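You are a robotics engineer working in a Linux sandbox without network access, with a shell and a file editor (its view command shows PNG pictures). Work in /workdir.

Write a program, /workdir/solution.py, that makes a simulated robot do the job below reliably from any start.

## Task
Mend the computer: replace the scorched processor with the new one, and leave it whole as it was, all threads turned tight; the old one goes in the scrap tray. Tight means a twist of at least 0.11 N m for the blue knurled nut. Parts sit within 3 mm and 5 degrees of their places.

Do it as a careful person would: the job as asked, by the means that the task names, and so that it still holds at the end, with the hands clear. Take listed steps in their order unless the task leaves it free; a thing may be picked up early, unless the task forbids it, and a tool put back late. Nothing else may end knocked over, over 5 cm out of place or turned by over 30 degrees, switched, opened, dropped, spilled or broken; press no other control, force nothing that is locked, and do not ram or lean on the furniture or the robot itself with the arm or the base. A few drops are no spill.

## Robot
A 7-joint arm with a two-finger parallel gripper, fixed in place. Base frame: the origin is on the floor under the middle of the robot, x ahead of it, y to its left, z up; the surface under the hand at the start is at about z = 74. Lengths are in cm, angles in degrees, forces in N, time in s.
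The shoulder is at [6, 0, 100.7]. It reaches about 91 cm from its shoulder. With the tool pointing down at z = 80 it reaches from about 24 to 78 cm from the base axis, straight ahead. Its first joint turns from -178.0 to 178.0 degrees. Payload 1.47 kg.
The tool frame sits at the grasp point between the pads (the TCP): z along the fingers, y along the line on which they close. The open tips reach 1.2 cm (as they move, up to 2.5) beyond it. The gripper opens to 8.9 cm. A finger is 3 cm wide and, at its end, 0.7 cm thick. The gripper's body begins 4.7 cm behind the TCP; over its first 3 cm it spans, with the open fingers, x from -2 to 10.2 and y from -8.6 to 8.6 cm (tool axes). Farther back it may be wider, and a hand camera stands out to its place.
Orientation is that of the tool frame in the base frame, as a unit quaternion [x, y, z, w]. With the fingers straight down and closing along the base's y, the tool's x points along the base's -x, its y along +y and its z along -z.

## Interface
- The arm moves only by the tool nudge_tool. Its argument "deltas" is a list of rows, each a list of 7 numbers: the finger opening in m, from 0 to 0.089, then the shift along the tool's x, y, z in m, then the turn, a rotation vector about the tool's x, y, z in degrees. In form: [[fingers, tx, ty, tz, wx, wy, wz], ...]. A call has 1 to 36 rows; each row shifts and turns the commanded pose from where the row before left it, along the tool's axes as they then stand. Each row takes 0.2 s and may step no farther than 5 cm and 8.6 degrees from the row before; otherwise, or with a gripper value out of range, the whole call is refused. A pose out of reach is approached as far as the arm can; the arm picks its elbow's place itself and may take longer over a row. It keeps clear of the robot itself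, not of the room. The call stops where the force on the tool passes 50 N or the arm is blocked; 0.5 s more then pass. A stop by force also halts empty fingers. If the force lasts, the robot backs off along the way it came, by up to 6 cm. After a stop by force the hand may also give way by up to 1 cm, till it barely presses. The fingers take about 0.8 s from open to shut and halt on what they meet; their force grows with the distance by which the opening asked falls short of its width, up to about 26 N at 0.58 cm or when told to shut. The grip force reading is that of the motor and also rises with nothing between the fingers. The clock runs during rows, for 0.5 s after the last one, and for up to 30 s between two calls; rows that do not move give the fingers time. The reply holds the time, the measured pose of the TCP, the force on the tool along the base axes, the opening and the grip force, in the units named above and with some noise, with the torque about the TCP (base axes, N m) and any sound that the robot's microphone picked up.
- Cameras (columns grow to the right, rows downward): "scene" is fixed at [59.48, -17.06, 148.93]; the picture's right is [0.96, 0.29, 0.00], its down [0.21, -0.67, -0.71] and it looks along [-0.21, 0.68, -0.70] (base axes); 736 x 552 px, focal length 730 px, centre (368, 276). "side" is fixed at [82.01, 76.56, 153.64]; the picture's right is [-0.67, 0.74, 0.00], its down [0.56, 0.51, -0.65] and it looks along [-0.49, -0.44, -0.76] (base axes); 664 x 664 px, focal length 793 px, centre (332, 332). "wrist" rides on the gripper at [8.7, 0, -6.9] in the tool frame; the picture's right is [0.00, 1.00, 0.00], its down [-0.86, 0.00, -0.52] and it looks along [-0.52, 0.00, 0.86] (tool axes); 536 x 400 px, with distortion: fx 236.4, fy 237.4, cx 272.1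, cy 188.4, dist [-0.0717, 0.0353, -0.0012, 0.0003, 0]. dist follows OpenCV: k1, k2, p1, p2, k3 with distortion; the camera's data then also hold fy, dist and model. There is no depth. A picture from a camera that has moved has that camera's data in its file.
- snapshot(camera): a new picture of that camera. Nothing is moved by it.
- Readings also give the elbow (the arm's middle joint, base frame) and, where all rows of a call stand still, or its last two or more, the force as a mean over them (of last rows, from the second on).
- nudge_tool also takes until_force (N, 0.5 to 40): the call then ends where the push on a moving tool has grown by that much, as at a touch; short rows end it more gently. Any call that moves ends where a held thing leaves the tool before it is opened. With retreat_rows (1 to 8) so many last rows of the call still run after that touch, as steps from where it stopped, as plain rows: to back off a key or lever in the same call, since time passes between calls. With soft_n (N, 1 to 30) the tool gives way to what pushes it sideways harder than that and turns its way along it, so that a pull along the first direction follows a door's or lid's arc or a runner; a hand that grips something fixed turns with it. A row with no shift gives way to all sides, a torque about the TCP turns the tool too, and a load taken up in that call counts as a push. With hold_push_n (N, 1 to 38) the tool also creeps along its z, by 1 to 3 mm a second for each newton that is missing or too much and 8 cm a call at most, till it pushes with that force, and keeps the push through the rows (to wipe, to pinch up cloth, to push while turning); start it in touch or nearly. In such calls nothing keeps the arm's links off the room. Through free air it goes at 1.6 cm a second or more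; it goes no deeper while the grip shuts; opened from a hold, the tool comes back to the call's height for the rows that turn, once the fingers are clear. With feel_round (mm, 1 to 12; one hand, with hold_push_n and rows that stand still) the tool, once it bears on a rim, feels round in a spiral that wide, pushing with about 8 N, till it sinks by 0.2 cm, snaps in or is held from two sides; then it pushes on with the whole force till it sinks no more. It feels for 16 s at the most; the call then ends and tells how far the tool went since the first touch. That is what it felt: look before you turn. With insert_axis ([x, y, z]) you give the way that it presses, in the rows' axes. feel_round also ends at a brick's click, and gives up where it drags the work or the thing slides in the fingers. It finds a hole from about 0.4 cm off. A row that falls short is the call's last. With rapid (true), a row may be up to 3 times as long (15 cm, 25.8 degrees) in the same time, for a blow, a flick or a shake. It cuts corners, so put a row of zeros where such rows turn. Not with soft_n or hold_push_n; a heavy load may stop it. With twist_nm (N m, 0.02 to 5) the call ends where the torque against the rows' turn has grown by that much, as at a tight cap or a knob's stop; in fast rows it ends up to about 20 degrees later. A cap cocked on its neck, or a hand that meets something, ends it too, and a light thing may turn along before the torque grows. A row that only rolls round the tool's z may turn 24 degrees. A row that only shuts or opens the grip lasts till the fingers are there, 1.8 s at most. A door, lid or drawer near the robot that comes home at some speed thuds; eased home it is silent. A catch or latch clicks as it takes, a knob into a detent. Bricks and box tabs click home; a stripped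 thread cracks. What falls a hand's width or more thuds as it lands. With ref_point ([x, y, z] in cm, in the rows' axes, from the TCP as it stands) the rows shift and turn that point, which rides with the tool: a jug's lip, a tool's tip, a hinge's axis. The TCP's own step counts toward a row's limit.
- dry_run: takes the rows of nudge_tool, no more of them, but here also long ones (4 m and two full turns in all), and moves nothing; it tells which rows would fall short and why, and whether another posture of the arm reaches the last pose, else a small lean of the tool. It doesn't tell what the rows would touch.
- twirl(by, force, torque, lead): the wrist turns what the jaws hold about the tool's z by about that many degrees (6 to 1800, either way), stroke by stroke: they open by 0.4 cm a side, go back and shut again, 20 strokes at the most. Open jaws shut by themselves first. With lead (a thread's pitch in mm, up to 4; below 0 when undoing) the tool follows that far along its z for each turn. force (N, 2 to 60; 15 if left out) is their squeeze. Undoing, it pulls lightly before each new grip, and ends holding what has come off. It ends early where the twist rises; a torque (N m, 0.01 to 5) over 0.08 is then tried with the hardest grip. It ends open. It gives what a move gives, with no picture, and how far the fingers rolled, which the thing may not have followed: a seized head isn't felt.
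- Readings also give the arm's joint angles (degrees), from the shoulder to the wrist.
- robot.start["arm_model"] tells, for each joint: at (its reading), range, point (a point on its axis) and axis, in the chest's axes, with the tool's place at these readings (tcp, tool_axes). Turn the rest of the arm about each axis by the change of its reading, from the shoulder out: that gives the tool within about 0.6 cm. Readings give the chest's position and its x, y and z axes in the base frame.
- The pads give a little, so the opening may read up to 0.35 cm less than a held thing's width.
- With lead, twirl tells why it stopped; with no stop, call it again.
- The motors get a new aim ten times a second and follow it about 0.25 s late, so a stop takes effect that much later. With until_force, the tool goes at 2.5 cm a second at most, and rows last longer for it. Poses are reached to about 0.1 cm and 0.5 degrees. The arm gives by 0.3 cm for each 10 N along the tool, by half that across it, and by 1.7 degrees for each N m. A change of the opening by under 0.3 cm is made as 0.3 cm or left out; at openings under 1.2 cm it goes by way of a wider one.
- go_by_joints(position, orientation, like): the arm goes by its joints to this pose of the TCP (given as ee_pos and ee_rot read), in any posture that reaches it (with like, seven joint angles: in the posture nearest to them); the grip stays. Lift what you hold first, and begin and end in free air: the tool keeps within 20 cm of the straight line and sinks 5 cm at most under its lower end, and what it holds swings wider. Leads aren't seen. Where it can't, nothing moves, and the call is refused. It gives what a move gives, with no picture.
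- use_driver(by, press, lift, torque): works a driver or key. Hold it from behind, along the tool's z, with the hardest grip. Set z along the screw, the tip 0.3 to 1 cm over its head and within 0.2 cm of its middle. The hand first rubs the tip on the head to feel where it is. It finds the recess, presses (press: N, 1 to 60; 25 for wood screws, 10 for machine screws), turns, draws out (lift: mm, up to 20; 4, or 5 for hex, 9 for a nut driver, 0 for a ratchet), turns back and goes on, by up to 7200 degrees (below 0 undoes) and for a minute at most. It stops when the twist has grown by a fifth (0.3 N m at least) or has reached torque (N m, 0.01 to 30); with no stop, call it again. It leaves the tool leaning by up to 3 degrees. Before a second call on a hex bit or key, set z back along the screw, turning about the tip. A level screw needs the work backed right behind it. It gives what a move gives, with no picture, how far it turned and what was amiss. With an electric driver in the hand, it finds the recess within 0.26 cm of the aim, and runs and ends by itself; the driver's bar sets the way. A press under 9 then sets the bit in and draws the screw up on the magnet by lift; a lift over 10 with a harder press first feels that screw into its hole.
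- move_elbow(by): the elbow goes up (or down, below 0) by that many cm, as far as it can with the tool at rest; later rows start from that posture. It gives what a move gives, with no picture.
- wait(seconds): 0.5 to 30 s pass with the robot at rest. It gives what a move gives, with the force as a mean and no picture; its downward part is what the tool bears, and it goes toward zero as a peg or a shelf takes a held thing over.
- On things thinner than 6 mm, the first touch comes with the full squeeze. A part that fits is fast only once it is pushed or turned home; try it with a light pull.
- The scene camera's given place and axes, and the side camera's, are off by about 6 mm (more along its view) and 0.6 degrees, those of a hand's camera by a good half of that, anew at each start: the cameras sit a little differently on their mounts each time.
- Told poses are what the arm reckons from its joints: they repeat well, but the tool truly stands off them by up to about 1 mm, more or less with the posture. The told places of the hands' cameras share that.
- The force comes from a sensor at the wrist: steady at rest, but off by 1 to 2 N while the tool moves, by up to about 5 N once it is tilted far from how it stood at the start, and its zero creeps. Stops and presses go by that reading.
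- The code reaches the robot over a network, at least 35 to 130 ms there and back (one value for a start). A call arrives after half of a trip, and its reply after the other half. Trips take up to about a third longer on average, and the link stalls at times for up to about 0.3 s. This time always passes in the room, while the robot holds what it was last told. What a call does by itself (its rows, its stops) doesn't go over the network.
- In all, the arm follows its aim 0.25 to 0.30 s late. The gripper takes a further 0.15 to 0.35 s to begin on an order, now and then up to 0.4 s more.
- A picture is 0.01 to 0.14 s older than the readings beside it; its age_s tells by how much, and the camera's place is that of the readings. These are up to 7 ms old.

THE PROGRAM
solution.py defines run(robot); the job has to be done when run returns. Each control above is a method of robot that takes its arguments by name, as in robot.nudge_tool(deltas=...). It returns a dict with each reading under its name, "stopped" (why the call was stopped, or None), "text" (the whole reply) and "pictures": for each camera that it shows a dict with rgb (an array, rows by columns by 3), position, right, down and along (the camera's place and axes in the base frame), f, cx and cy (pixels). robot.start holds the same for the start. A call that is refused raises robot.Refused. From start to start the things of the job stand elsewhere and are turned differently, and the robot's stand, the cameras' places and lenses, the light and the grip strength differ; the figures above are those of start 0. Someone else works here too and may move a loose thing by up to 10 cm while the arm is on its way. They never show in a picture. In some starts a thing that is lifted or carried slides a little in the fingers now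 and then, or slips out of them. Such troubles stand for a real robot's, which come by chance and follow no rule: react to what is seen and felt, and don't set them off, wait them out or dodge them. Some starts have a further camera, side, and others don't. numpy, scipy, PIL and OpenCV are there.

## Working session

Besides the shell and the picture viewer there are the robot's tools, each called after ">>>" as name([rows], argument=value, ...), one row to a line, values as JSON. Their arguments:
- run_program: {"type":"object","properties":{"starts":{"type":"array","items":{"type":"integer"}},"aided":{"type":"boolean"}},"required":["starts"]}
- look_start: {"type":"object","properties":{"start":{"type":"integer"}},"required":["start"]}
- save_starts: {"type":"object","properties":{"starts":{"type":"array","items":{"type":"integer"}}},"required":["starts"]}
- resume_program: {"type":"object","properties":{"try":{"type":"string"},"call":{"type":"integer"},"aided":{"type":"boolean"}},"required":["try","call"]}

Start 0 reads:
time_s: 0.0
ee_pos: [6.47, 46.62, 108.73]
ee_rot: [0.001, 1.0, 0.0, 0.0]
ft_force: [0.0, 0.0, 0.0]
wrist_torque: [0.0, 0.0, 0.0]
grip_width: 8.89
grasp_force: 0.0
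joint angles: [88.9, -2.3, 0.5, 99.8, 0.0, 82.5, -90.4]
elbow: [5.99, 4.08, 130.19]
chest position: [0.01, 0.0, 100.69]
chest axes: [[1.0, 0.0, 0.0], [0.0, 1.0, 0.0], [0.0, 0.0, 1.0]]
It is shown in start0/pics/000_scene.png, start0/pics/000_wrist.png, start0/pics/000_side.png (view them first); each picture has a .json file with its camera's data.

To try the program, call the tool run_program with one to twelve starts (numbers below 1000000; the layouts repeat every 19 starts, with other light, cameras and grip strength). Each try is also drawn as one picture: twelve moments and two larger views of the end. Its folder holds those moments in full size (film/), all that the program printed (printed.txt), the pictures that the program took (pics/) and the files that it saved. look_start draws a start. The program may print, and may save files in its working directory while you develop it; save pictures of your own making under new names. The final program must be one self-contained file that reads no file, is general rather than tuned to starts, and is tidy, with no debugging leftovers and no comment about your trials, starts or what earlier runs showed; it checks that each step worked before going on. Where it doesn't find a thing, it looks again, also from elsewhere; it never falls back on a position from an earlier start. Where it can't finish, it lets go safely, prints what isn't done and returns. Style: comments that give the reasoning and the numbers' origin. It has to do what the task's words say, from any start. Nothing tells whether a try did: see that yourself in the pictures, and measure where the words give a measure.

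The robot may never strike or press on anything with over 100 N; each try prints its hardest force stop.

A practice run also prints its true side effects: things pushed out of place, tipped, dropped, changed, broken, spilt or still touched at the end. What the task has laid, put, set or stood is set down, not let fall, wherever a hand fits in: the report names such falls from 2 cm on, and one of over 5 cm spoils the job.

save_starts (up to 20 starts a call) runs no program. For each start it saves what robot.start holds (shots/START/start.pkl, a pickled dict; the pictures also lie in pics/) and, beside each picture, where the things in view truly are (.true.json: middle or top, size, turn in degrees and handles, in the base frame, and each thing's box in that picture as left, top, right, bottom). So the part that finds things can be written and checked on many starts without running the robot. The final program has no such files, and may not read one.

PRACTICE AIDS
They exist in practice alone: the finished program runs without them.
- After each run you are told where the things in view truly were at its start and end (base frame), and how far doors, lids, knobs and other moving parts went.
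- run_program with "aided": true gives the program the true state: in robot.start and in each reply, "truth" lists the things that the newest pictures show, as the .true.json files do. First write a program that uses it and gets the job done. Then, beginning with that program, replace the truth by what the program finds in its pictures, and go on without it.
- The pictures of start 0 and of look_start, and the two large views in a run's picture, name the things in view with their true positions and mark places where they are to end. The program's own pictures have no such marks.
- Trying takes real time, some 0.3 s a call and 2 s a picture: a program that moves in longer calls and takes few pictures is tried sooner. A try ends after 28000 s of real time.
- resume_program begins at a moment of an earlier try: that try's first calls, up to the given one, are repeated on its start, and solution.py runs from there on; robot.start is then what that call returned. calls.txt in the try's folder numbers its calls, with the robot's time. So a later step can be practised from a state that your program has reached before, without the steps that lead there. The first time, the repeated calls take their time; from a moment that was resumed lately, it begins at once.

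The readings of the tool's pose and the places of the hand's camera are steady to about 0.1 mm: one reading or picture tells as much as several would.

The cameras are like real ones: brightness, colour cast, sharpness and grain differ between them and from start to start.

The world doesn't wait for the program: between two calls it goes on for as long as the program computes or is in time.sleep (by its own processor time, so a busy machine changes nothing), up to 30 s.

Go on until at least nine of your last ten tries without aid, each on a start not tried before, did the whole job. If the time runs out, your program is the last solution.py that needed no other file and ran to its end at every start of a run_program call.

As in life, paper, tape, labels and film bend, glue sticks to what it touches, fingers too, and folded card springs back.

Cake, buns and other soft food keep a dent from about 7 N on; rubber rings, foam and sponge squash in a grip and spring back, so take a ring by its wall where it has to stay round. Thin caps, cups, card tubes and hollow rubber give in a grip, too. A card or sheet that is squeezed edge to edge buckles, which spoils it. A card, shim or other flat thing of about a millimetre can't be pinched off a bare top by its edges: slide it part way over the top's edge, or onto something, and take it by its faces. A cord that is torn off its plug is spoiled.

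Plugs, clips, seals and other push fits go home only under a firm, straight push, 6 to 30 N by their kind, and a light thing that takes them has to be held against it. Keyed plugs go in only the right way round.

```bash
cd /workdir && ls -laR . | head -50 && cat start0/pics/*.json && nproc && free -g && python3 -c "import cv2, scipy, numpy; print(cv2.__version__, scipy.__version__, numpy.__version__)"
```

```text
.:
total 16
drwxr-xr-x  4 agent agent 4096 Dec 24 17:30 .
drwxr-xr-x 22 root  root  4096 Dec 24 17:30 ..
drwxr-xr-x  2 agent agent 4096 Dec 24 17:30 pics
drwxr-xr-x  3 agent agent 4096 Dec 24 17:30 start0

./pics:
total 8
drwxr-xr-x 2 agent agent 4096 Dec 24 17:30 .
drwxr-xr-x 4 agent agent 4096 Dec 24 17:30 ..

./start0:
total 12
drwxr-xr-x 3 agent agent 4096 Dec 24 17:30 .
drwxr-xr-x 4 agent agent 4096 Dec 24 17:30 ..
drwxr-xr-x 2 agent agent 4096 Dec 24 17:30 pics

./start0/pics:
total 1612
drwxr-xr-x 2 agent agent   4096 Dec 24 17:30 .
drwxr-xr-x 3 agent agent   4096 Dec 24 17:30 ..
-rw-r--r-- 1 agent agent    196 Jan  1  1970 000_scene.json
-rw-r--r-- 1 agent agent 681264 Jan  1  1970 000_scene.png
-rw-r--r-- 1 agent agent    194 Jan  1  1970 000_side.json
-rw-r--r-- 1 agent agent 629172 Jan  1  1970 000_side.png
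-rw-r--r-- 1 agent agent    273 Jan  1  1970 000_wrist.json
-rw-r--r-- 1 agent agent 312814 Jan  1  1970 000_wrist.png
{"position": [59.48, -17.06, 148.93], "right": [0.9559, 0.2935, 0.0], "down": [0.2064, -0.6721, -0.7111], "along": [-0.2087, 0.6798, -0.7031], "f": 729.5, "cx": 368.0, "cy": 276.0, "age_s": 0.036}{"position": [82.01, 76.56, 153.64], "right": [-0.668, 0.7442, 0.0], "down": [0.5628, 0.5052, -0.6543], "along": [-0.4869, -0.437, -0.7563], "f": 793.4, "cx": 332.0, "cy": 332.0, "age_s": 0.041}{"position": [-2.21, 46.58, 115.64], "right": [0.002, 1.0, -0.0019], "down": [0.8556, -0.0008, 0.5175], "along": [0.5175, -0.0027, -0.8556], "f": 236.4, "cx": 272.1, "cy": 188.4, "fy": 237.4, "dist": [-0.0717, 0.0353, -0.0012, 0.0003, 0], "model": "radial", "age_s": 0.033}2
               total        used        free      shared  buff/cache   available
Mem:               3           0           3           0           0           3
Swap:              0           0           0
4.12.0 1.16.1 2.3.5
```

View /workdir/start0/pics/000_scene.png

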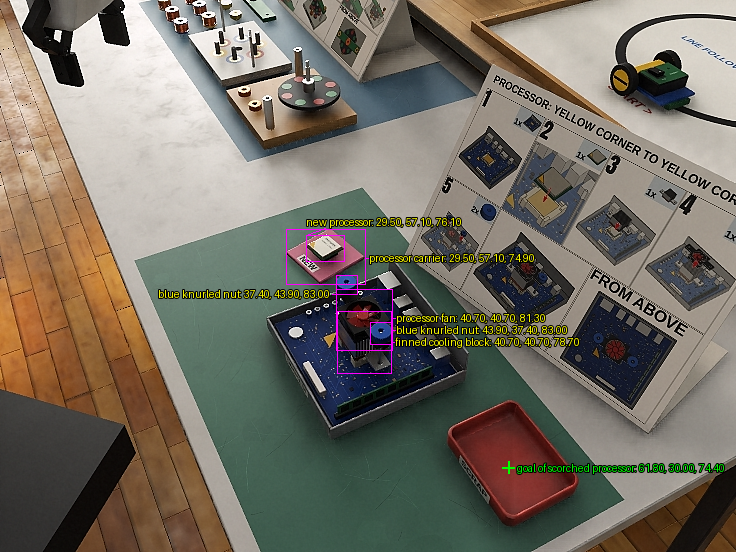

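View /workdir/start0/pics/000_wrist.png

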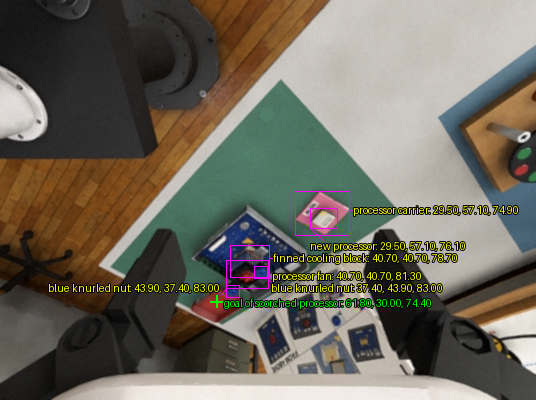

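View /workdir/start0/pics/000_side.png

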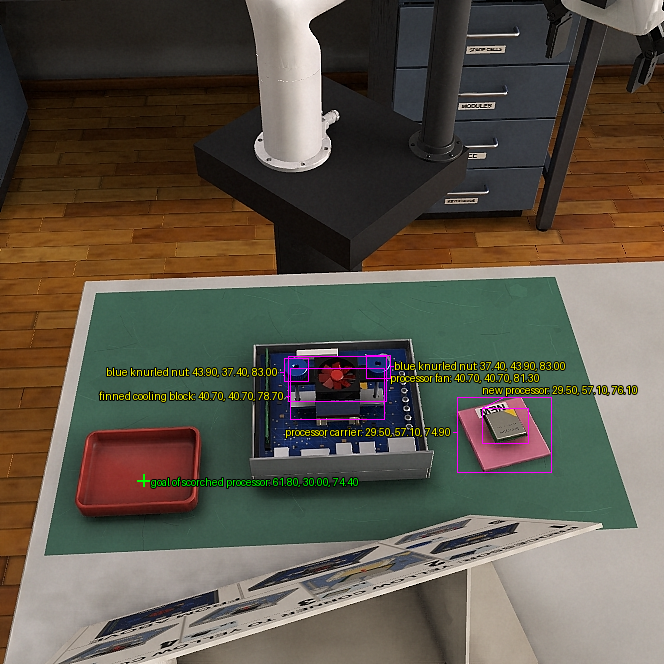

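>>> save_starts(starts=[0,1,2,3,4,5,6,7,8,9,10,11,12,13,14,15,16,17,18])

```text
shots/0: start.pkl, pics/000_scene.true.json, pics/000_wrist.true.json, pics/000_side.true.json
shots/1: start.pkl, pics/000_scene.true.json, pics/000_wrist.true.json, pics/000_side.true.json
shots/2: start.pkl, pics/000_scene.true.json, pics/000_wrist.true.json, pics/000_side.true.json
shots/3: start.pkl, pics/000_scene.true.json, pics/000_wrist.true.json, pics/000_side.true.json
shots/4: start.pkl, pics/000_scene.true.json, pics/000_wrist.true.json, pics/000_side.true.json
shots/5: start.pkl, pics/000_scene.true.json, pics/000_wrist.true.json, pics/000_side.true.json
shots/6: start.pkl, pics/000_scene.true.json, pics/000_wrist.true.json, pics/000_side.true.json
shots/7: start.pkl, pics/000_scene.true.json, pics/000_wrist.true.json, pics/000_side.true.json
shots/8: start.pkl, pics/000_scene.true.json, pics/000_wrist.true.json, pics/000_side.true.json
shots/9: start.pkl, pics/000_scene.true.json, pics/000_wrist.true.json, pics/000_side.true.json
shots/10: start.pkl, pics/000_scene.true.json, pics/000_wrist.true.json, pics/000_side.true.json
shots/11: start.pkl, pics/000_scene.true.json, pics/000_wrist.true.json, pics/000_side.true.json
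shots/12: start.pkl, pics/000_scene.true.json, pics/000_wrist.true.json, pics/000_side.true.json
shots/13: start.pkl, pics/000_scene.true.json, pics/000_wrist.true.json, pics/000_side.true.json
shots/14: start.pkl, pics/000_scene.true.json, pics/000_wrist.true.json, pics/000_side.true.json
shots/15: start.pkl, pics/000_scene.true.json, pics/000_wrist.true.json, pics/000_side.true.json
shots/16: start.pkl, pics/000_scene.true.json, pics/000_wrist.true.json, pics/000_side.true.json
shots/17: start.pkl, pics/000_scene.true.json, pics/000_wrist.true.json, pics/000_side.true.json
shots/18: start.pkl, pics/000_scene.true.json, pics/000_wrist.true.json, pics/000_side.true.json
```

```bash
cd /workdir && ls -R shots/0 && cat shots/0/pics/000_scene.true.json && echo && cat shots/0/pics/000_side.true.json && echo && python3 -c "
import pickle, numpy as np
d=pickle.load(open('shots/0/start.pkl','rb'))
for k,v in d.items():
    if k=='pictures':
        for c,p in v.items():
            print(c,{a:(b if a!='rgb' else b.shape) for a,b in p.items()})
    else: print(k,':',v)
"
```

```text
shots/0:
pics
start.pkl

shots/0/pics:
000_scene.json
000_scene.png
000_scene.true.json
000_side.json
000_side.png
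000_side.true.json
000_wrist.json
000_wrist.png
000_wrist.true.json
{"time_s": 0.0, "things": [{"name": "new processor", "centre": [29.5, 57.1, 76.1], "size": [4.0, 4.0, 0.6], "yaw": -33.0, "tilt": 0, "foot_top_z": [75.8, 76.3], "box": [306, 235, 344, 261]}, {"name": "finned cooling block", "centre": [40.7, 40.7, 78.7], "size": [11.0, 5.0, 3.4], "yaw": -45.0, "tilt": 0, "foot_top_z": [77.0, 80.4], "box": [337, 311, 391, 373]}, {"name": "processor fan", "centre": [40.7, 40.7, 81.3], "size": [11.0, 5.0, 1.8], "yaw": -45.0, "tilt": 0, "foot_top_z": [80.4, 82.2], "box": [336, 289, 392, 350]}, {"name": "blue knurled nut", "centre": [37.4, 43.9, 83.0], "size": [2.6, 2.6, 1.5], "yaw": -45.0, "tilt": 0, "foot_top_z": [82.3, 83.8], "box": [336, 275, 357, 294]}, {"name": "blue knurled nut", "centre": [43.9, 37.4, 83.0], "size": [2.6, 2.6, 1.5], "yaw": -45.0, "tilt": 0, "foot_top_z": [82.3, 83.8], "box": [370, 322, 392, 344]}, {"name": "scrap tray", "top": [61.8, 30.0, 74.4], "size": [11.4, 8.4], "yaw": -45.0}, {"name": "processor carrier", "centre": [29.5, 57.1, 74.9], "size": [8.5, 8.5, 1.8], "yaw": -33.0, "tilt": 0, "foot_top_z": [74.0, 75.8], "box": [286, 229, 365, 284]}]}
{"time_s": 0.0, "things": [{"name": "new processor", "centre": [29.5, 57.1, 76.1], "size": [4.0, 4.0, 0.6], "yaw": -33.0, "tilt": 0, "foot_top_z": [75.8, 76.3], "box": [482, 408, 528, 443]}, {"name": "finned cooling block", "centre": [40.7, 40.7, 78.7], "size": [11.0, 5.0, 3.4], "yaw": -45.0, "tilt": 0, "foot_top_z": [77.0, 80.4], "box": [290, 368, 384, 419]}, {"name": "processor fan", "centre": [40.7, 40.7, 81.3], "size": [11.0, 5.0, 1.8], "yaw": -45.0, "tilt": 0, "foot_top_z": [80.4, 82.2], "box": [288, 356, 386, 401]}, {"name": "blue knurled nut", "centre": [37.4, 43.9, 83.0], "size": [2.6, 2.6, 1.5], "yaw":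 -45.0, "tilt": 0, "foot_top_z": [82.3, 83.8], "box": [366, 355, 390, 378]}, {"name": "blue knurled nut", "centre": [43.9, 37.4, 83.0], "size": [2.6, 2.6, 1.5], "yaw": -45.0, "tilt": 0, "foot_top_z": [82.3, 83.8], "box": [284, 358, 308, 381]}, {"name": "scrap tray", "top": [61.8, 30.0, 74.4], "size": [11.4, 8.4], "yaw": -45.0}, {"name": "processor carrier", "centre": [29.5, 57.1, 74.9], "size": [8.5, 8.5, 1.8], "yaw": -33.0, "tilt": 0, "foot_top_z": [74.0, 75.8], "box": [457, 397, 551, 472]}]}
stopped : None
text : time_s: 0.0
ee_pos: [6.47, 46.62, 108.73]
ee_rot: [0.001, 1.0, 0.0, 0.0]
ft_force: [0.0, 0.0, 0.0]
wrist_torque: [0.0, 0.0, 0.0]
grip_width: 8.89
grasp_force: 0.0
joint angles: [88.9, -2.3, 0.5, 99.8, 0.0, 82.5, -90.4]
elbow: [5.99, 4.08, 130.19]
chest position: [0.01, 0.0, 100.69]
chest axes: [[1.0, 0.0, 0.0], [0.0, 1.0, 0.0], [0.0, 0.0, 1.0]]
time_s : 0.0
ee_pos : [6.47, 46.62, 108.73]
ee_rot : [0.001, 1.0, 0.0, 0.0]
ft_force : [0.0, 0.0, 0.0]
wrist_torque : [0.0, 0.0, 0.0]
grip_width : 8.89
grasp_force : 0.0
joint angles : [88.9, -2.3, 0.5, 99.8, 0.0, 82.5, -90.4]
elbow : [5.99, 4.08, 130.19]
chest position : [0.01, 0.0, 100.69]
chest axes : [[1.0, 0.0, 0.0], [0.0, 1.0, 0.0], [0.0, 0.0, 1.0]]
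scene {'position': array([ 59.48, -17.06, 148.93]), 'right': array([0.9559, 0.2935, 0.    ]), 'down': array([ 0.2064, -0.6721, -0.7111]), 'along': array([-0.2087,  0.6798, -0.7031]), 'f': 729.5, 'cx': 368.0, 'cy': 276.0, 'age_s': 0.036, 'rgb': (552, 736, 3)}
wrist {'position': array([ -2.21,  46.58, 115.64]), 'right': array([ 0.002 ,  1.    , -0.0019]), 'down': array([ 8.556e-01, -8.000e-04,  5.175e-01]), 'along': array([ 0.5175, -0.0027, -0.8556]), 'f': 236.4, 'cx': 272.1, 'cy': 188.4, 'fy': 237.4, 'dist': array([-0.0717,  0.0353, -0.0012,  0.0003,  0.    ]), 'model': 'radial', 'age_s': 0.033, 'rgb': (400, 536, 3)}
side {'position': array([ 82.01,  76.56, 153.64]), 'right': array([-0.668 ,  0.7442,  0.    ]), 'down': array([ 0.5628,  0.5052, -0.6543]), 'along': array([-0.4869, -0.437 , -0.7563]), 'f': 793.4, 'cx': 332.0, 'cy': 332.0, 'age_s': 0.041, 'rgb': (664, 664, 3)}
arm_model : {'at': [88.95, -2.29, 0.47, 99.79, -0.02, 82.53, -90.44], 'range': [[-175.0, 175.0], [-116.0, 118.0], [-175.0, 175.0], [-3.0, 181.0], [-175.0, 175.0], [-95.0, 178.0], [-175.0, 175.0]], 'point': [[6.0, 0.0, 0.0], [6.0, 0.0, 0.0], [5.98, -1.17, 29.28], [6.03, 4.07, 29.49], [6.39, 39.04, 32.7], [6.39, 39.04, 32.7], [6.47, 46.63, 23.0]], 'axis': [[0.0, 0.0, 1.0], [-0.9998, 0.0183, 0.0], [-0.0007, -0.04, 0.9992], [-1.0, 0.0102, -0.0003], [0.0101, 0.9914, -0.1305], [-1.0, 0.0101, -0.0007], [0.0007, -0.0006, -1.0]], 'slides': [False, False, False, False, False, False, False], 'tcp': [6.48, 46.62, 8.02], 'tool_axes': [[-1.0, 0.0024, -0.0007], [0.0024, 1.0, -0.0006], [0.0007, -0.0006, -1.0]]}
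```

```bash
cd /workdir && python3 -c "
import pickle, json, numpy as np
for s in range(19):
    d=pickle.load(open(f'shots/{s}/start.pkl','rb'))
    print('---',s,d['ee_pos'],d['ee_rot'],d['joint angles'],d['chest position'],list(d['pictures']))
    for c,p in d['pictures'].items(): print('   ',c,p['position'],p['along'],p['f'],p['rgb'].shape)
    th={}
    for c in ['scene','side','wrist']:
        for t in json.load(open(f'shots/{s}/pics/000_{c}.true.json'))['things']:
            th[(t['name'],tuple(t.get('centre',t.get('top'))))]=t
    for k,t in th.items(): print('     ',k,t['size'],t['yaw'])
"
```

```text
--- 0 [6.47, 46.62, 108.73] [0.001, 1.0, 0.0, 0.0] [88.9, -2.3, 0.5, 99.8, 0.0, 82.5, -90.4] [0.01, 0.0, 100.69] ['scene', 'wrist', 'side']
    scene [ 59.48 -17.06 148.93] [-0.2087  0.6798 -0.7031] 729.5 (552, 736, 3)
    wrist [ -2.21  46.58 115.64] [ 0.5175 -0.0027 -0.8556] 236.4 (400, 536, 3)
    side [ 82.01  76.56 153.64] [-0.4869 -0.437  -0.7563] 793.4 (664, 664, 3)
      ('new processor', (29.5, 57.1, 76.1)) [4.0, 4.0, 0.6] -33.0
      ('finned cooling block', (40.7, 40.7, 78.7)) [11.0, 5.0, 3.4] -45.0
      ('processor fan', (40.7, 40.7, 81.3)) [11.0, 5.0, 1.8] -45.0
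      ('blue knurled nut', (37.4, 43.9, 83.0)) [2.6, 2.6, 1.5] -45.0
      ('blue knurled nut', (43.9, 37.4, 83.0)) [2.6, 2.6, 1.5] -45.0
      ('scrap tray', (61.8, 30.0, 74.4)) [11.4, 8.4] -45.0
      ('processor carrier', (29.5, 57.1, 74.9)) [8.5, 8.5, 1.8] -33.0
--- 1 [24.83, 36.86, 107.55] [-0.001, 1.0, 0.0, 0.0] [62.5, -12.6, 0.3, 112.5, 0.1, 80.1, -117.3] [0.01, -0.0, 100.69] ['scene', 'wrist', 'side']
    scene [ 33.04 -57.47 140.93] [ 0.1674  0.7483 -0.6419] 688.0 (552, 736, 3)
    wrist [ 16.2   36.79 114.48] [ 5.169e-01 -3.000e-04 -8.560e-01] 236.4 (400, 536, 3)
    side [ 22.69   3.95 171.98] [ 0.2688 -0.003  -0.9632] 845.8 (664, 664, 3)
      ('new processor', (54.9, 27.0, 76.1)) [4.0, 4.0, 0.6] -84.0
      ('finned cooling block', (47.5, 10.0, 78.7)) [11.0, 5.0, 3.4] -90.0
      ('processor fan', (47.5, 10.0, 81.3)) [11.0, 5.0, 1.8] -90.0
      ('blue knurled nut', (47.5, 14.6, 83.0)) [2.6, 2.6, 1.5] -90.0
      ('blue knurled nut', (47.5, 5.4, 83.0)) [2.6, 2.6, 1.5] -90.0
      ('scrap tray', (52.2, -13.4, 74.4)) [11.4, 8.4] -108.0
--- 2 [7.91, 38.34, 107.88] [0.0, 1.0, 0.001, 0.0] [87.0, -18.4, 0.1, 117.3, 0.0, 81.1, -92.8] [-0.01, -0.0, 100.7] ['scene', 'wrist', 'side']
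    scene [ 89.71  -6.28 159.13] [-0.4149  0.4843 -0.7703] 613.4 (552, 736, 3)
    wrist [ -0.83  38.29 114.82] [ 0.5159  0.0011 -0.8566] 236.4 (400, 536, 3)
    side [ 28.54  91.47 159.14] [ 0.156  -0.6477 -0.7457] 568.8 (664, 664, 3)
      ('new processor', (33.1, 49.5, 76.1)) [4.0, 4.0, 0.6] -19.0
      ('finned cooling block', (51.3, 37.1, 78.7)) [11.0, 5.0, 3.4] -45.0
      ('processor fan', (51.3, 37.1, 81.3)) [11.0, 5.0, 1.8] -45.0
      ('blue knurled nut', (48.0, 40.4, 83.0)) [2.6, 2.6, 1.5] -45.0
      ('blue knurled nut', (54.5, 33.9, 83.0)) [2.6, 2.6, 1.5] -45.0
      ('scrap tray', (71.2, 26.2, 74.4)) [11.4, 8.4] -23.0
      ('processor carrier', (33.1, 49.5, 74.9)) [8.5, 8.5, 1.8] -19.0
--- 3 [45.27, 28.14, 107.26] [0.0, 1.0, 0.0, 0.0] [31.6, 0.8, 4.0, 98.7, -0.1, 80.5, -144.3] [-0.0, 0.02, 100.71] ['scene', 'wrist', 'side']
    scene [ -9.1   77.64 155.66] [ 0.4616 -0.4227 -0.78  ] 688.1 (552, 736, 3)
    wrist [ 36.61  28.1  114.19] [ 0.517  -0.0015 -0.8559] 236.4 (400, 536, 3)
    side [ 36.73 -53.62 159.75] [-0.0603  0.8016 -0.5948] 912.2 (664, 664, 3)
      ('new processor', (15.3, 55.7, 76.1)) [4.0, 4.0, 0.6] -28.0
      ('finned cooling block', (30.1, 44.2, 78.7)) [11.0, 5.0, 3.4] -45.0
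      ('processor fan', (30.1, 44.2, 81.3)) [11.0, 5.0, 1.8] -45.0
      ('blue knurled nut', (26.8, 47.4, 83.0)) [2.6, 2.6, 1.5] -45.0
      ('blue knurled nut', (33.3, 40.9, 83.0)) [2.6, 2.6, 1.5] -45.0
      ('scrap tray', (46.2, 28.9, 74.4)) [11.4, 8.4] -29.0
      ('scrap tray', (46.2, 28.9, 75.2)) [13.0, 10.0, 2.5] -29.0
      ('open computer case', (30.1, 44.2, 78.6)) [20.0, 19.0, 9.3] -45.0
      ('computer leaflet', (53.0, 64.3, 87.3)) [42.0, 19.3, 26.5] -61.0
--- 4 [19.89, 31.5, 104.29] [0.0, 1.0, 0.0, -0.001] [63.2, -26.4, 2.4, 129.6, 1.2, 76.7, -114.9] [-0.0, -0.0, 100.7] ['scene', 'wrist', 'side']
    scene [ 44.73 -32.63 140.52] [-0.083   0.7794 -0.621 ] 758.3 (552, 736, 3)
    wrist [ 11.14  31.46 111.23] [ 5.162e-01  4.000e-04 -8.566e-01] 236.4 (400, 536, 3)
    side [-10.37  76.96 140.51] [ 0.5975 -0.491  -0.634 ] 760.1 (664, 664, 3)
      ('new processor', (25.9, 53.9, 76.1)) [4.0, 4.0, 0.6] -50.0
      ('finned cooling block', (40.7, 33.6, 78.7)) [11.0, 5.0, 3.4] -45.0
      ('processor fan', (40.7, 33.6, 81.3)) [11.0, 5.0, 1.8] -45.0
      ('blue knurled nut', (37.4, 36.8, 83.0)) [2.6, 2.6, 1.5] -45.0
      ('blue knurled nut', (43.9, 30.3, 83.0)) [2.6, 2.6, 1.5] -45.0
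      ('scrap tray', (60.2, 20.0, 74.4)) [11.4, 8.4] -27.0
      ('open computer case', (40.7, 33.6, 78.6)) [20.0, 19.0, 9.3] -45.0
      ('processor carrier', (25.9, 53.9, 74.9)) [8.5, 8.5, 1.8] -50.0
--- 5 [38.82, -5.26, 110.79] [0.0, 1.0, 0.0, 0.0] [65.3, -49.1, -44.0, 117.3, -32.3, 100.6, -153.6] [-0.0, 0.0, 100.7] ['scene', 'wrist', 'side']
    scene [  7.66 -95.64 147.96] [ 0.3145  0.8006 -0.51  ] 758.3 (552, 736, 3)
    wrist [ 30.23  -5.24 117.73] [ 5.165e-01  5.000e-04 -8.563e-01] 236.4 (400, 536, 3)
    side [  5.78  84.82 147.96] [ 0.3655 -0.7761 -0.5138] 912.2 (664, 664, 3)
      ('new processor', (53.8, 16.5, 76.1)) [4.0, 4.0, 0.6] -81.0
      ('finned cooling block', (47.5, 0.0, 78.7)) [11.0, 5.0, 3.4] -90.0
      ('processor fan', (47.5, 0.0, 81.3)) [11.0, 5.0, 1.8] -90.0
      ('blue knurled nut', (47.5, 4.6, 83.0)) [2.6, 2.6, 1.5] -90.0
      ('blue knurled nut', (47.5, -4.6, 83.0)) [2.6, 2.6, 1.5] -90.0
      ('scrap tray', (52.1, -22.6, 74.4)) [11.4, 8.4] -97.0
      ('open computer case', (47.5, 0.0, 78.6)) [20.0, 19.0, 9.3] -90.0
      ('scrap tray', (52.1, -22.6, 75.2)) [13.0, 10.0, 2.5] -97.0
      ('processor carrier', (53.8, 16.5, 74.9)) [8.5, 8.5, 1.8] -81.0
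--- 6 [45.55, -9.73, 107.84] [-0.002, 1.0, -0.001, 0.0] [-40.9, -15.3, 23.3, 113.1, 6.0, 81.1, 160.6] [0.01, 0.01, 100.7] ['scene', 'wrist', 'side']
    scene [-17.89  39.91 140.37] [ 0.7603 -0.2001 -0.618 ] 727.8 (552, 736, 3)
    wrist [ 36.84  -9.73 114.8 ] [ 0.5159  0.0013 -0.8567] 236.4 (400, 536, 3)
    side [ 84.42  74.48 140.37] [-0.4898 -0.6049 -0.6279] 776.4 (664, 664, 3)
      ('new processor', (36.5, 46.6, 76.1)) [4.0, 4.0, 0.6] -62.0
      ('finned cooling block', (44.2, 30.1, 78.7)) [11.0, 5.0, 3.4] -45.0
      ('processor fan', (44.2, 30.1, 81.3)) [11.0, 5.0, 1.8] -45.0
      ('blue knurled nut', (40.9, 33.3, 83.0)) [2.6, 2.6, 1.5] -45.0
      ('blue knurled nut', (47.4, 26.8, 83.0)) [2.6, 2.6, 1.5] -45.0
      ('scrap tray', (58.5, 10.7, 74.4)) [11.4, 8.4] -21.0
      ('scrap tray', (58.5, 10.7, 75.2)) [13.0, 10.0, 2.5] -21.0
--- 7 [31.41, 33.76, 102.78] [0.0, 1.0, 0.001, 0.0] [52.3, -10.8, 0.7, 118.5, 0.2, 72.3, -127.1] [0.01, -0.0, 100.71] ['scene', 'wrist', 'side']
    scene [-56.38  68.72 151.03] [ 0.787  -0.3046 -0.5364] 758.3 (552, 736, 3)
    wrist [ 22.77  33.73 109.73] [ 0.5179  0.0017 -0.8555] 236.4 (400, 536, 3)
    side [ 60.2  -26.54 132.89] [-0.3175  0.7617 -0.5648] 737.2 (664, 664, 3)
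      ('new processor', (30.2, 61.8, 76.1)) [4.0, 4.0, 0.6] -44.0
      ('finned cooling block', (33.6, 40.7, 78.7)) [11.0, 5.0, 3.4] -45.0
      ('processor fan', (33.6, 40.7, 81.3)) [11.0, 5.0, 1.8] -45.0
      ('blue knurled nut', (30.3, 43.9, 83.0)) [2.6, 2.6, 1.5] -45.0
      ('blue knurled nut', (36.8, 37.4, 83.0)) [2.6, 2.6, 1.5] -45.0
      ('scrap tray', (44.6, 21.4, 74.4)) [11.4, 8.4] -85.0
      ('open computer case', (33.6, 40.7, 78.6)) [20.0, 19.0, 9.3] -45.0
      ('scrap tray', (44.6, 21.4, 75.2)) [13.0, 10.0, 2.5] -85.0
      ('processor carrier', (30.2, 61.8, 74.9)) [8.5, 8.5, 1.8] -44.0
      ('computer leaflet', (55.4, 61.3, 87.3)) [42.0, 19.3, 26.5] -41.0
--- 8 [29.03, 36.31, 110.0] [0.0, 1.0, 0.0, 0.0] [56.4, -9.2, 1.1, 105.0, 0.2, 84.1, -122.5] [0.0, 0.02, 100.68] ['scene', 'wrist', 'side']
    scene [-34.68  67.84 135.98] [ 0.7527 -0.3103 -0.5807] 728.4 (552, 736, 3)
    wrist [ 20.28  36.32 116.94] [ 5.176e-01 -5.000e-04 -8.556e-01] 236.4 (400, 536, 3)
    side [ 62.53 -45.36 160.48] [-0.2804  0.7364 -0.6157] 912.2 (664, 664, 3)
      ('new processor', (16.6, 63.5, 76.1)) [4.0, 4.0, 0.6] -62.0
      ('finned cooling block', (30.1, 44.2, 78.7)) [11.0, 5.0, 3.4] -45.0
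      ('processor fan', (30.1, 44.2, 81.3)) [11.0, 5.0, 1.8] -45.0
      ('blue knurled nut', (26.8, 47.4, 83.0)) [2.6, 2.6, 1.5] -45.0
      ('blue knurled nut', (33.3, 40.9, 83.0)) [2.6, 2.6, 1.5] -45.0
      ('scrap tray', (48.6, 35.2, 74.4)) [11.4, 8.4] -68.0
      ('open computer case', (30.1, 44.2, 78.6)) [20.0, 19.0, 9.3] -45.0
      ('scrap tray', (48.6, 35.2, 75.2)) [13.0, 10.0, 2.5] -68.0
      ('computer leaflet', (52.9, 58.9, 87.3)) [42.0, 19.3, 26.5] -49.0
--- 9 [4.83, 36.15, 110.46] [-0.001, 1.0, 0.0, 0.0] [90.2, -22.1, 1.3, 116.1, 0.5, 86.0, -88.7] [-0.0, 0.01, 100.7] ['scene', 'wrist', 'side']
    scene [ 63.73 -17.22 130.97] [-0.3677  0.758  -0.5387] 684.4 (552, 736, 3)
    wrist [ -3.79  36.16 117.41] [ 5.172e-01  6.000e-04 -8.558e-01] 236.4 (400, 536, 3)
    side [-32.11  68.34 133.39] [ 0.7666 -0.2769 -0.5794] 766.4 (664, 664, 3)
      ('new processor', (13.3, 62.4, 76.1)) [4.0, 4.0, 0.6] -51.0
      ('finned cooling block', (33.6, 47.7, 78.7)) [11.0, 5.0, 3.4] -45.0
      ('processor fan', (33.6, 47.7, 81.3)) [11.0, 5.0, 1.8] -45.0
      ('blue knurled nut', (30.3, 51.0, 83.0)) [2.6, 2.6, 1.5] -45.0
      ('blue knurled nut', (36.8, 44.5, 83.0)) [2.6, 2.6, 1.5] -45.0
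      ('scrap tray', (49.7, 32.5, 74.4)) [11.4, 8.4] -32.0
--- 10 [36.43, 14.43, 108.26] [0.0, 1.0, 0.0, 0.0] [68.9, -33.9, -31.3, 123.3, -16.9, 86.6, -136.9] [-0.01, -0.01, 100.7] ['scene', 'wrist', 'side']
    scene [ 99.05 -48.   148.57] [-0.4071  0.7522 -0.5181] 758.3 (552, 736, 3)
    wrist [ 27.71  14.37 115.18] [ 5.180e-01 -5.000e-04 -8.555e-01] 236.4 (400, 536, 3)
    side [-12.82  56.1  142.51] [ 0.7239 -0.2394 -0.647 ] 733.6 (664, 664, 3)
      ('new processor', (40.0, 62.4, 76.1)) [4.0, 4.0, 0.6] -72.0
      ('finned cooling block', (51.3, 44.2, 78.7)) [11.0, 5.0, 3.4] -45.0
      ('processor fan', (51.3, 44.2, 81.3)) [11.0, 5.0, 1.8] -45.0
      ('blue knurled nut', (48.0, 47.4, 83.0)) [2.6, 2.6, 1.5] -45.0
      ('blue knurled nut', (54.5, 40.9, 83.0)) [2.6, 2.6, 1.5] -45.0
      ('scrap tray', (60.8, 25.6, 74.4)) [11.4, 8.4] -41.0
      ('scrap tray', (60.8, 25.6, 75.2)) [13.0, 10.0, 2.5] -41.0
--- 11 [35.0, 30.37, 110.56] [-0.004, 1.0, 0.0, 0.003] [43.8, -11.1, 2.3, 106.1, 0.2, 84.8, -134.2] [-0.0, -0.01, 100.72] ['scene', 'wrist', 'side']
    scene [ 51.47 -31.14 136.16] [-0.0148  0.8169 -0.5766] 734.9 (552, 736, 3)
    wrist [ 26.24  30.32 117.45] [ 0.5228  0.0022 -0.8525] 236.4 (400, 536, 3)
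    side [-46.94  27.68 155.57] [ 0.8228  0.1034 -0.5589] 912.2 (664, 664, 3)
      ('new processor', (39.0, 57.1, 76.1)) [4.0, 4.0, 0.6] -62.0
      ('finned cooling block', (47.7, 40.7, 78.7)) [11.0, 5.0, 3.4] -45.0
      ('processor fan', (47.7, 40.7, 81.3)) [11.0, 5.0, 1.8] -45.0
      ('blue knurled nut', (44.5, 43.9, 83.0)) [2.6, 2.6, 1.5] -45.0
      ('blue knurled nut', (51.0, 37.4, 83.0)) [2.6, 2.6, 1.5] -45.0
      ('scrap tray', (61.1, 21.6, 74.4)) [11.4, 8.4] -52.0
      ('open computer case', (47.7, 40.7, 78.6)) [20.0, 19.0, 9.3] -45.0
--- 12 [41.02, 4.59, 111.47] [0.001, 1.0, -0.001, 0.0] [81.4, -43.4, -46.4, 113.3, -30.3, 98.5, -140.8] [0.01, -0.02, 100.69] ['scene', 'wrist', 'side']
    scene [-40.08  79.38 172.31] [ 0.6397 -0.3447 -0.687 ] 758.3 (552, 736, 3)
    wrist [ 32.38   4.55 118.41] [ 0.5165 -0.002  -0.8563] 236.4 (400, 536, 3)
    side [ 99.48  29.92 148.92] [-0.7006  0.0225 -0.7132] 658.9 (664, 664, 3)
      ('new processor', (20.4, 54.1, 76.1)) [4.0, 4.0, 0.6] -24.0
      ('finned cooling block', (37.1, 37.1, 78.7)) [11.0, 5.0, 3.4] -45.0
      ('processor fan', (37.1, 37.1, 81.3)) [11.0, 5.0, 1.8] -45.0
      ('blue knurled nut', (33.9, 40.4, 83.0)) [2.6, 2.6, 1.5] -45.0
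      ('blue knurled nut', (40.4, 33.9, 83.0)) [2.6, 2.6, 1.5] -45.0
      ('scrap tray', (56.5, 21.0, 74.4)) [11.4, 8.4] -40.0
      ('scrap tray', (56.5, 21.0, 75.2)) [13.0, 10.0, 2.5] -40.0
--- 13 [45.82, 6.37, 101.91] [0.0, 1.0, 0.0, 0.0] [52.0, -18.6, -37.7, 123.0, -11.8, 72.3, -160.6] [-0.02, 0.0, 100.71] ['scene', 'wrist', 'side']
    scene [-22.37  71.33 137.28] [ 0.7482 -0.3295 -0.5758] 706.2 (552, 736, 3)
    wrist [ 37.06   6.32 108.77] [ 0.5173  0.0015 -0.8557] 236.4 (400, 536, 3)
    side [ 65.22 -26.35 139.07] [-0.1451  0.8147 -0.5615] 912.2 (664, 664, 3)
      ('new processor', (28.2, 62.9, 76.1)) [4.0, 4.0, 0.6] -58.0
      ('finned cooling block', (44.2, 44.2, 78.7)) [11.0, 5.0, 3.4] -45.0
      ('processor fan', (44.2, 44.2, 81.3)) [11.0, 5.0, 1.8] -45.0
      ('blue knurled nut', (40.9, 47.4, 83.0)) [2.6, 2.6, 1.5] -45.0
      ('blue knurled nut', (47.4, 40.9, 83.0)) [2.6, 2.6, 1.5] -45.0
      ('scrap tray', (69.2, 36.0, 74.4)) [11.4, 8.4] -38.0
--- 14 [20.08, 29.93, 100.85] [0.0, 1.0, 0.0, 0.0] [65.7, -28.7, -0.7, 137.0, -0.3, 71.7, -114.8] [-0.0, 0.0, 100.7] ['scene', 'wrist', 'side']
    scene [ 50.18 -17.54 143.72] [-0.1404  0.717  -0.6828] 716.0 (552, 736, 3)
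    wrist [ 11.34  29.96 107.8 ] [ 0.5167 -0.     -0.8562] 236.4 (400, 536, 3)
    side [-18.88  66.87 143.71] [ 0.6316 -0.3347 -0.6993] 763.0 (664, 664, 3)
      ('new processor', (19.7, 60.0, 76.1)) [4.0, 4.0, 0.6] -25.0
      ('finned cooling block', (37.1, 44.2, 78.7)) [11.0, 5.0, 3.4] -45.0
      ('processor fan', (37.1, 44.2, 81.3)) [11.0, 5.0, 1.8] -45.0
      ('blue knurled nut', (33.9, 47.4, 83.0)) [2.6, 2.6, 1.5] -45.0
      ('blue knurled nut', (40.4, 40.9, 83.0)) [2.6, 2.6, 1.5] -45.0
      ('scrap tray', (48.5, 26.0, 74.4)) [11.4, 8.4] -22.0
      ('open computer case', (37.1, 44.2, 78.6)) [20.0, 19.0, 9.3] -45.0
      ('scrap tray', (48.5, 26.0, 75.2)) [13.0, 10.0, 2.5] -22.0
      ('processor carrier', (19.7, 60.0, 74.9)) [8.5, 8.5, 1.8] -25.0
--- 15 [37.14, 22.5, 109.83] [0.0, 1.0, 0.0, 0.0] [49.5, -18.4, -11.2, 113.6, -3.5, 84.4, -140.8] [0.02, 0.02, 100.72] ['scene', 'wrist', 'side']
    scene [  3.04  83.7  152.62] [ 0.469  -0.4662 -0.7502] 695.4 (552, 736, 3)
    wrist [ 28.49  22.53 116.76] [ 0.5174  0.0019 -0.8557] 236.4 (400, 536, 3)
    side [ 47.78 -34.54 178.12] [-0.038   0.6669 -0.7442] 912.2 (664, 664, 3)
      ('new processor', (29.4, 59.2, 76.1)) [4.0, 4.0, 0.6] -65.0
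      ('finned cooling block', (44.2, 44.2, 78.7)) [11.0, 5.0, 3.4] -45.0
      ('processor fan', (44.2, 44.2, 81.3)) [11.0, 5.0, 1.8] -45.0
      ('blue knurled nut', (40.9, 47.4, 83.0)) [2.6, 2.6, 1.5] -45.0
      ('blue knurled nut', (47.4, 40.9, 83.0)) [2.6, 2.6, 1.5] -45.0
      ('scrap tray', (62.0, 32.4, 74.4)) [11.4, 8.4] -47.0
      ('open computer case', (44.2, 44.2, 78.6)) [20.0, 19.0, 9.3] -45.0
      ('scrap tray', (62.0, 32.4, 75.2)) [13.0, 10.0, 2.5] -47.0
--- 16 [52.7, -8.68, 101.89] [-0.001, 1.0, 0.0, 0.0] [-113.0, -45.1, 76.8, 105.9, 43.7, 87.9, 136.5] [0.01, 0.0, 100.69] ['scene', 'wrist', 'side']
    scene [ -1.96 -47.81 141.72] [ 0.5726  0.5401 -0.6168] 758.3 (552, 736, 3)
    wrist [ 44.01  -8.72 108.84] [ 0.5176  0.0013 -0.8555] 236.4 (400, 536, 3)
    side [ 23.41  53.31 141.69] [ 0.2904 -0.6857 -0.6675] 804.7 (664, 664, 3)
      ('new processor', (44.3, 14.0, 76.1)) [4.0, 4.0, 0.6] -91.0
      ('finned cooling block', (47.5, -5.0, 78.7)) [11.0, 5.0, 3.4] -90.0
      ('processor fan', (47.5, -5.0, 81.3)) [11.0, 5.0, 1.8] -90.0
      ('blue knurled nut', (47.5, -0.4, 83.0)) [2.6, 2.6, 1.5] -90.0
      ('blue knurled nut', (47.5, -9.6, 83.0)) [2.6, 2.6, 1.5] -90.0
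      ('scrap tray', (52.2, -23.7, 74.4)) [11.4, 8.4] -85.0
      ('open computer case', (47.5, -5.0, 78.6)) [20.0, 19.0, 9.3] -90.0
      ('computer leaflet', (76.7, -7.9, 87.3)) [42.0, 19.3, 26.5] -100.0
      ('scrap tray', (52.2, -23.7, 75.2)) [13.0, 10.0, 2.5] -85.0
      ('processor carrier', (44.3, 14.0, 74.9)) [8.5, 8.5, 1.8] -91.0
--- 17 [38.23, 8.47, 106.67] [0.0, 1.0, 0.001, 0.0] [67.7, -38.9, -37.6, 126.1, -22.5, 86.8, -141.9] [0.01, -0.0, 100.7] ['scene', 'wrist', 'side']
    scene [-14.7   62.68 154.22] [ 0.6042 -0.2252 -0.7644] 693.4 (552, 736, 3)
    wrist [ 29.63   8.5  113.62] [ 5.173e-01  2.000e-04 -8.558e-01] 236.4 (400, 536, 3)
    side [ 46.19 -32.23 182.64] [-0.0683  0.6381 -0.7669] 912.2 (664, 664, 3)
      ('new processor', (25.2, 67.4, 76.1)) [4.0, 4.0, 0.6] -36.0
      ('finned cooling block', (40.7, 47.7, 78.7)) [11.0, 5.0, 3.4] -45.0
      ('processor fan', (40.7, 47.7, 81.3)) [11.0, 5.0, 1.8] -45.0
      ('blue knurled nut', (37.4, 51.0, 83.0)) [2.6, 2.6, 1.5] -45.0
      ('blue knurled nut', (43.9, 44.5, 83.0)) [2.6, 2.6, 1.5] -45.0
      ('scrap tray', (55.3, 30.0, 74.4)) [11.4, 8.4] -83.0
      ('scrap tray', (55.3, 30.0, 75.2)) [13.0, 10.0, 2.5] -83.0
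--- 18 [47.77, 2.16, 105.79] [0.0, 1.0, 0.0, 0.0] [86.3, -37.5, -62.3, 112.5, -32.6, 87.5, -148.7] [0.01, -0.01, 100.71] ['scene', 'wrist', 'side']
    scene [ -9.08  34.86 155.14] [ 0.6517 -0.0151 -0.7584] 704.6 (552, 736, 3)
    wrist [ 39.1    2.22 112.74] [ 0.5159  0.0018 -0.8567] 236.4 (400, 536, 3)
    side [ 69.16 -13.72 152.34] [-0.2317  0.6382 -0.7342] 806.9 (664, 664, 3)
      ('new processor', (33.8, 61.8, 76.1)) [4.0, 4.0, 0.6] -65.0
      ('finned cooling block', (44.2, 44.2, 78.7)) [11.0, 5.0, 3.4] -45.0
      ('processor fan', (44.2, 44.2, 81.3)) [11.0, 5.0, 1.8] -45.0
      ('blue knurled nut', (40.9, 47.4, 83.0)) [2.6, 2.6, 1.5] -45.0
      ('blue knurled nut', (47.4, 40.9, 83.0)) [2.6, 2.6, 1.5] -45.0
      ('scrap tray', (58.9, 30.7, 74.4)) [11.4, 8.4] -42.0
      ('scrap tray', (58.9, 30.7, 75.2)) [13.0, 10.0, 2.5] -42.0
```

```bash
cd /workdir && mkdir -p v && python3 -c "
import cv2, numpy as np
im=cv2.imread('shots/0/pics/000_scene.png')
cv2.imwrite('v/a.png',cv2.resize(im[50:440,390:736],None,fx=3.5,fy=3.5,interpolation=cv2.INTER_CUBIC))
cv2.imwrite('v/b.png',cv2.resize(im[215:450,250:480],None,fx=5,fy=5,interpolation=cv2.INTER_CUBIC))
im=cv2.imread('shots/0/pics/000_side.png')
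cv2.imwrite('v/c.png',cv2.resize(im[320:500,230:570],None,fx=4.5,fy=4.5,interpolation=cv2.INTER_CUBIC))
"
```

```text
(no output)
```

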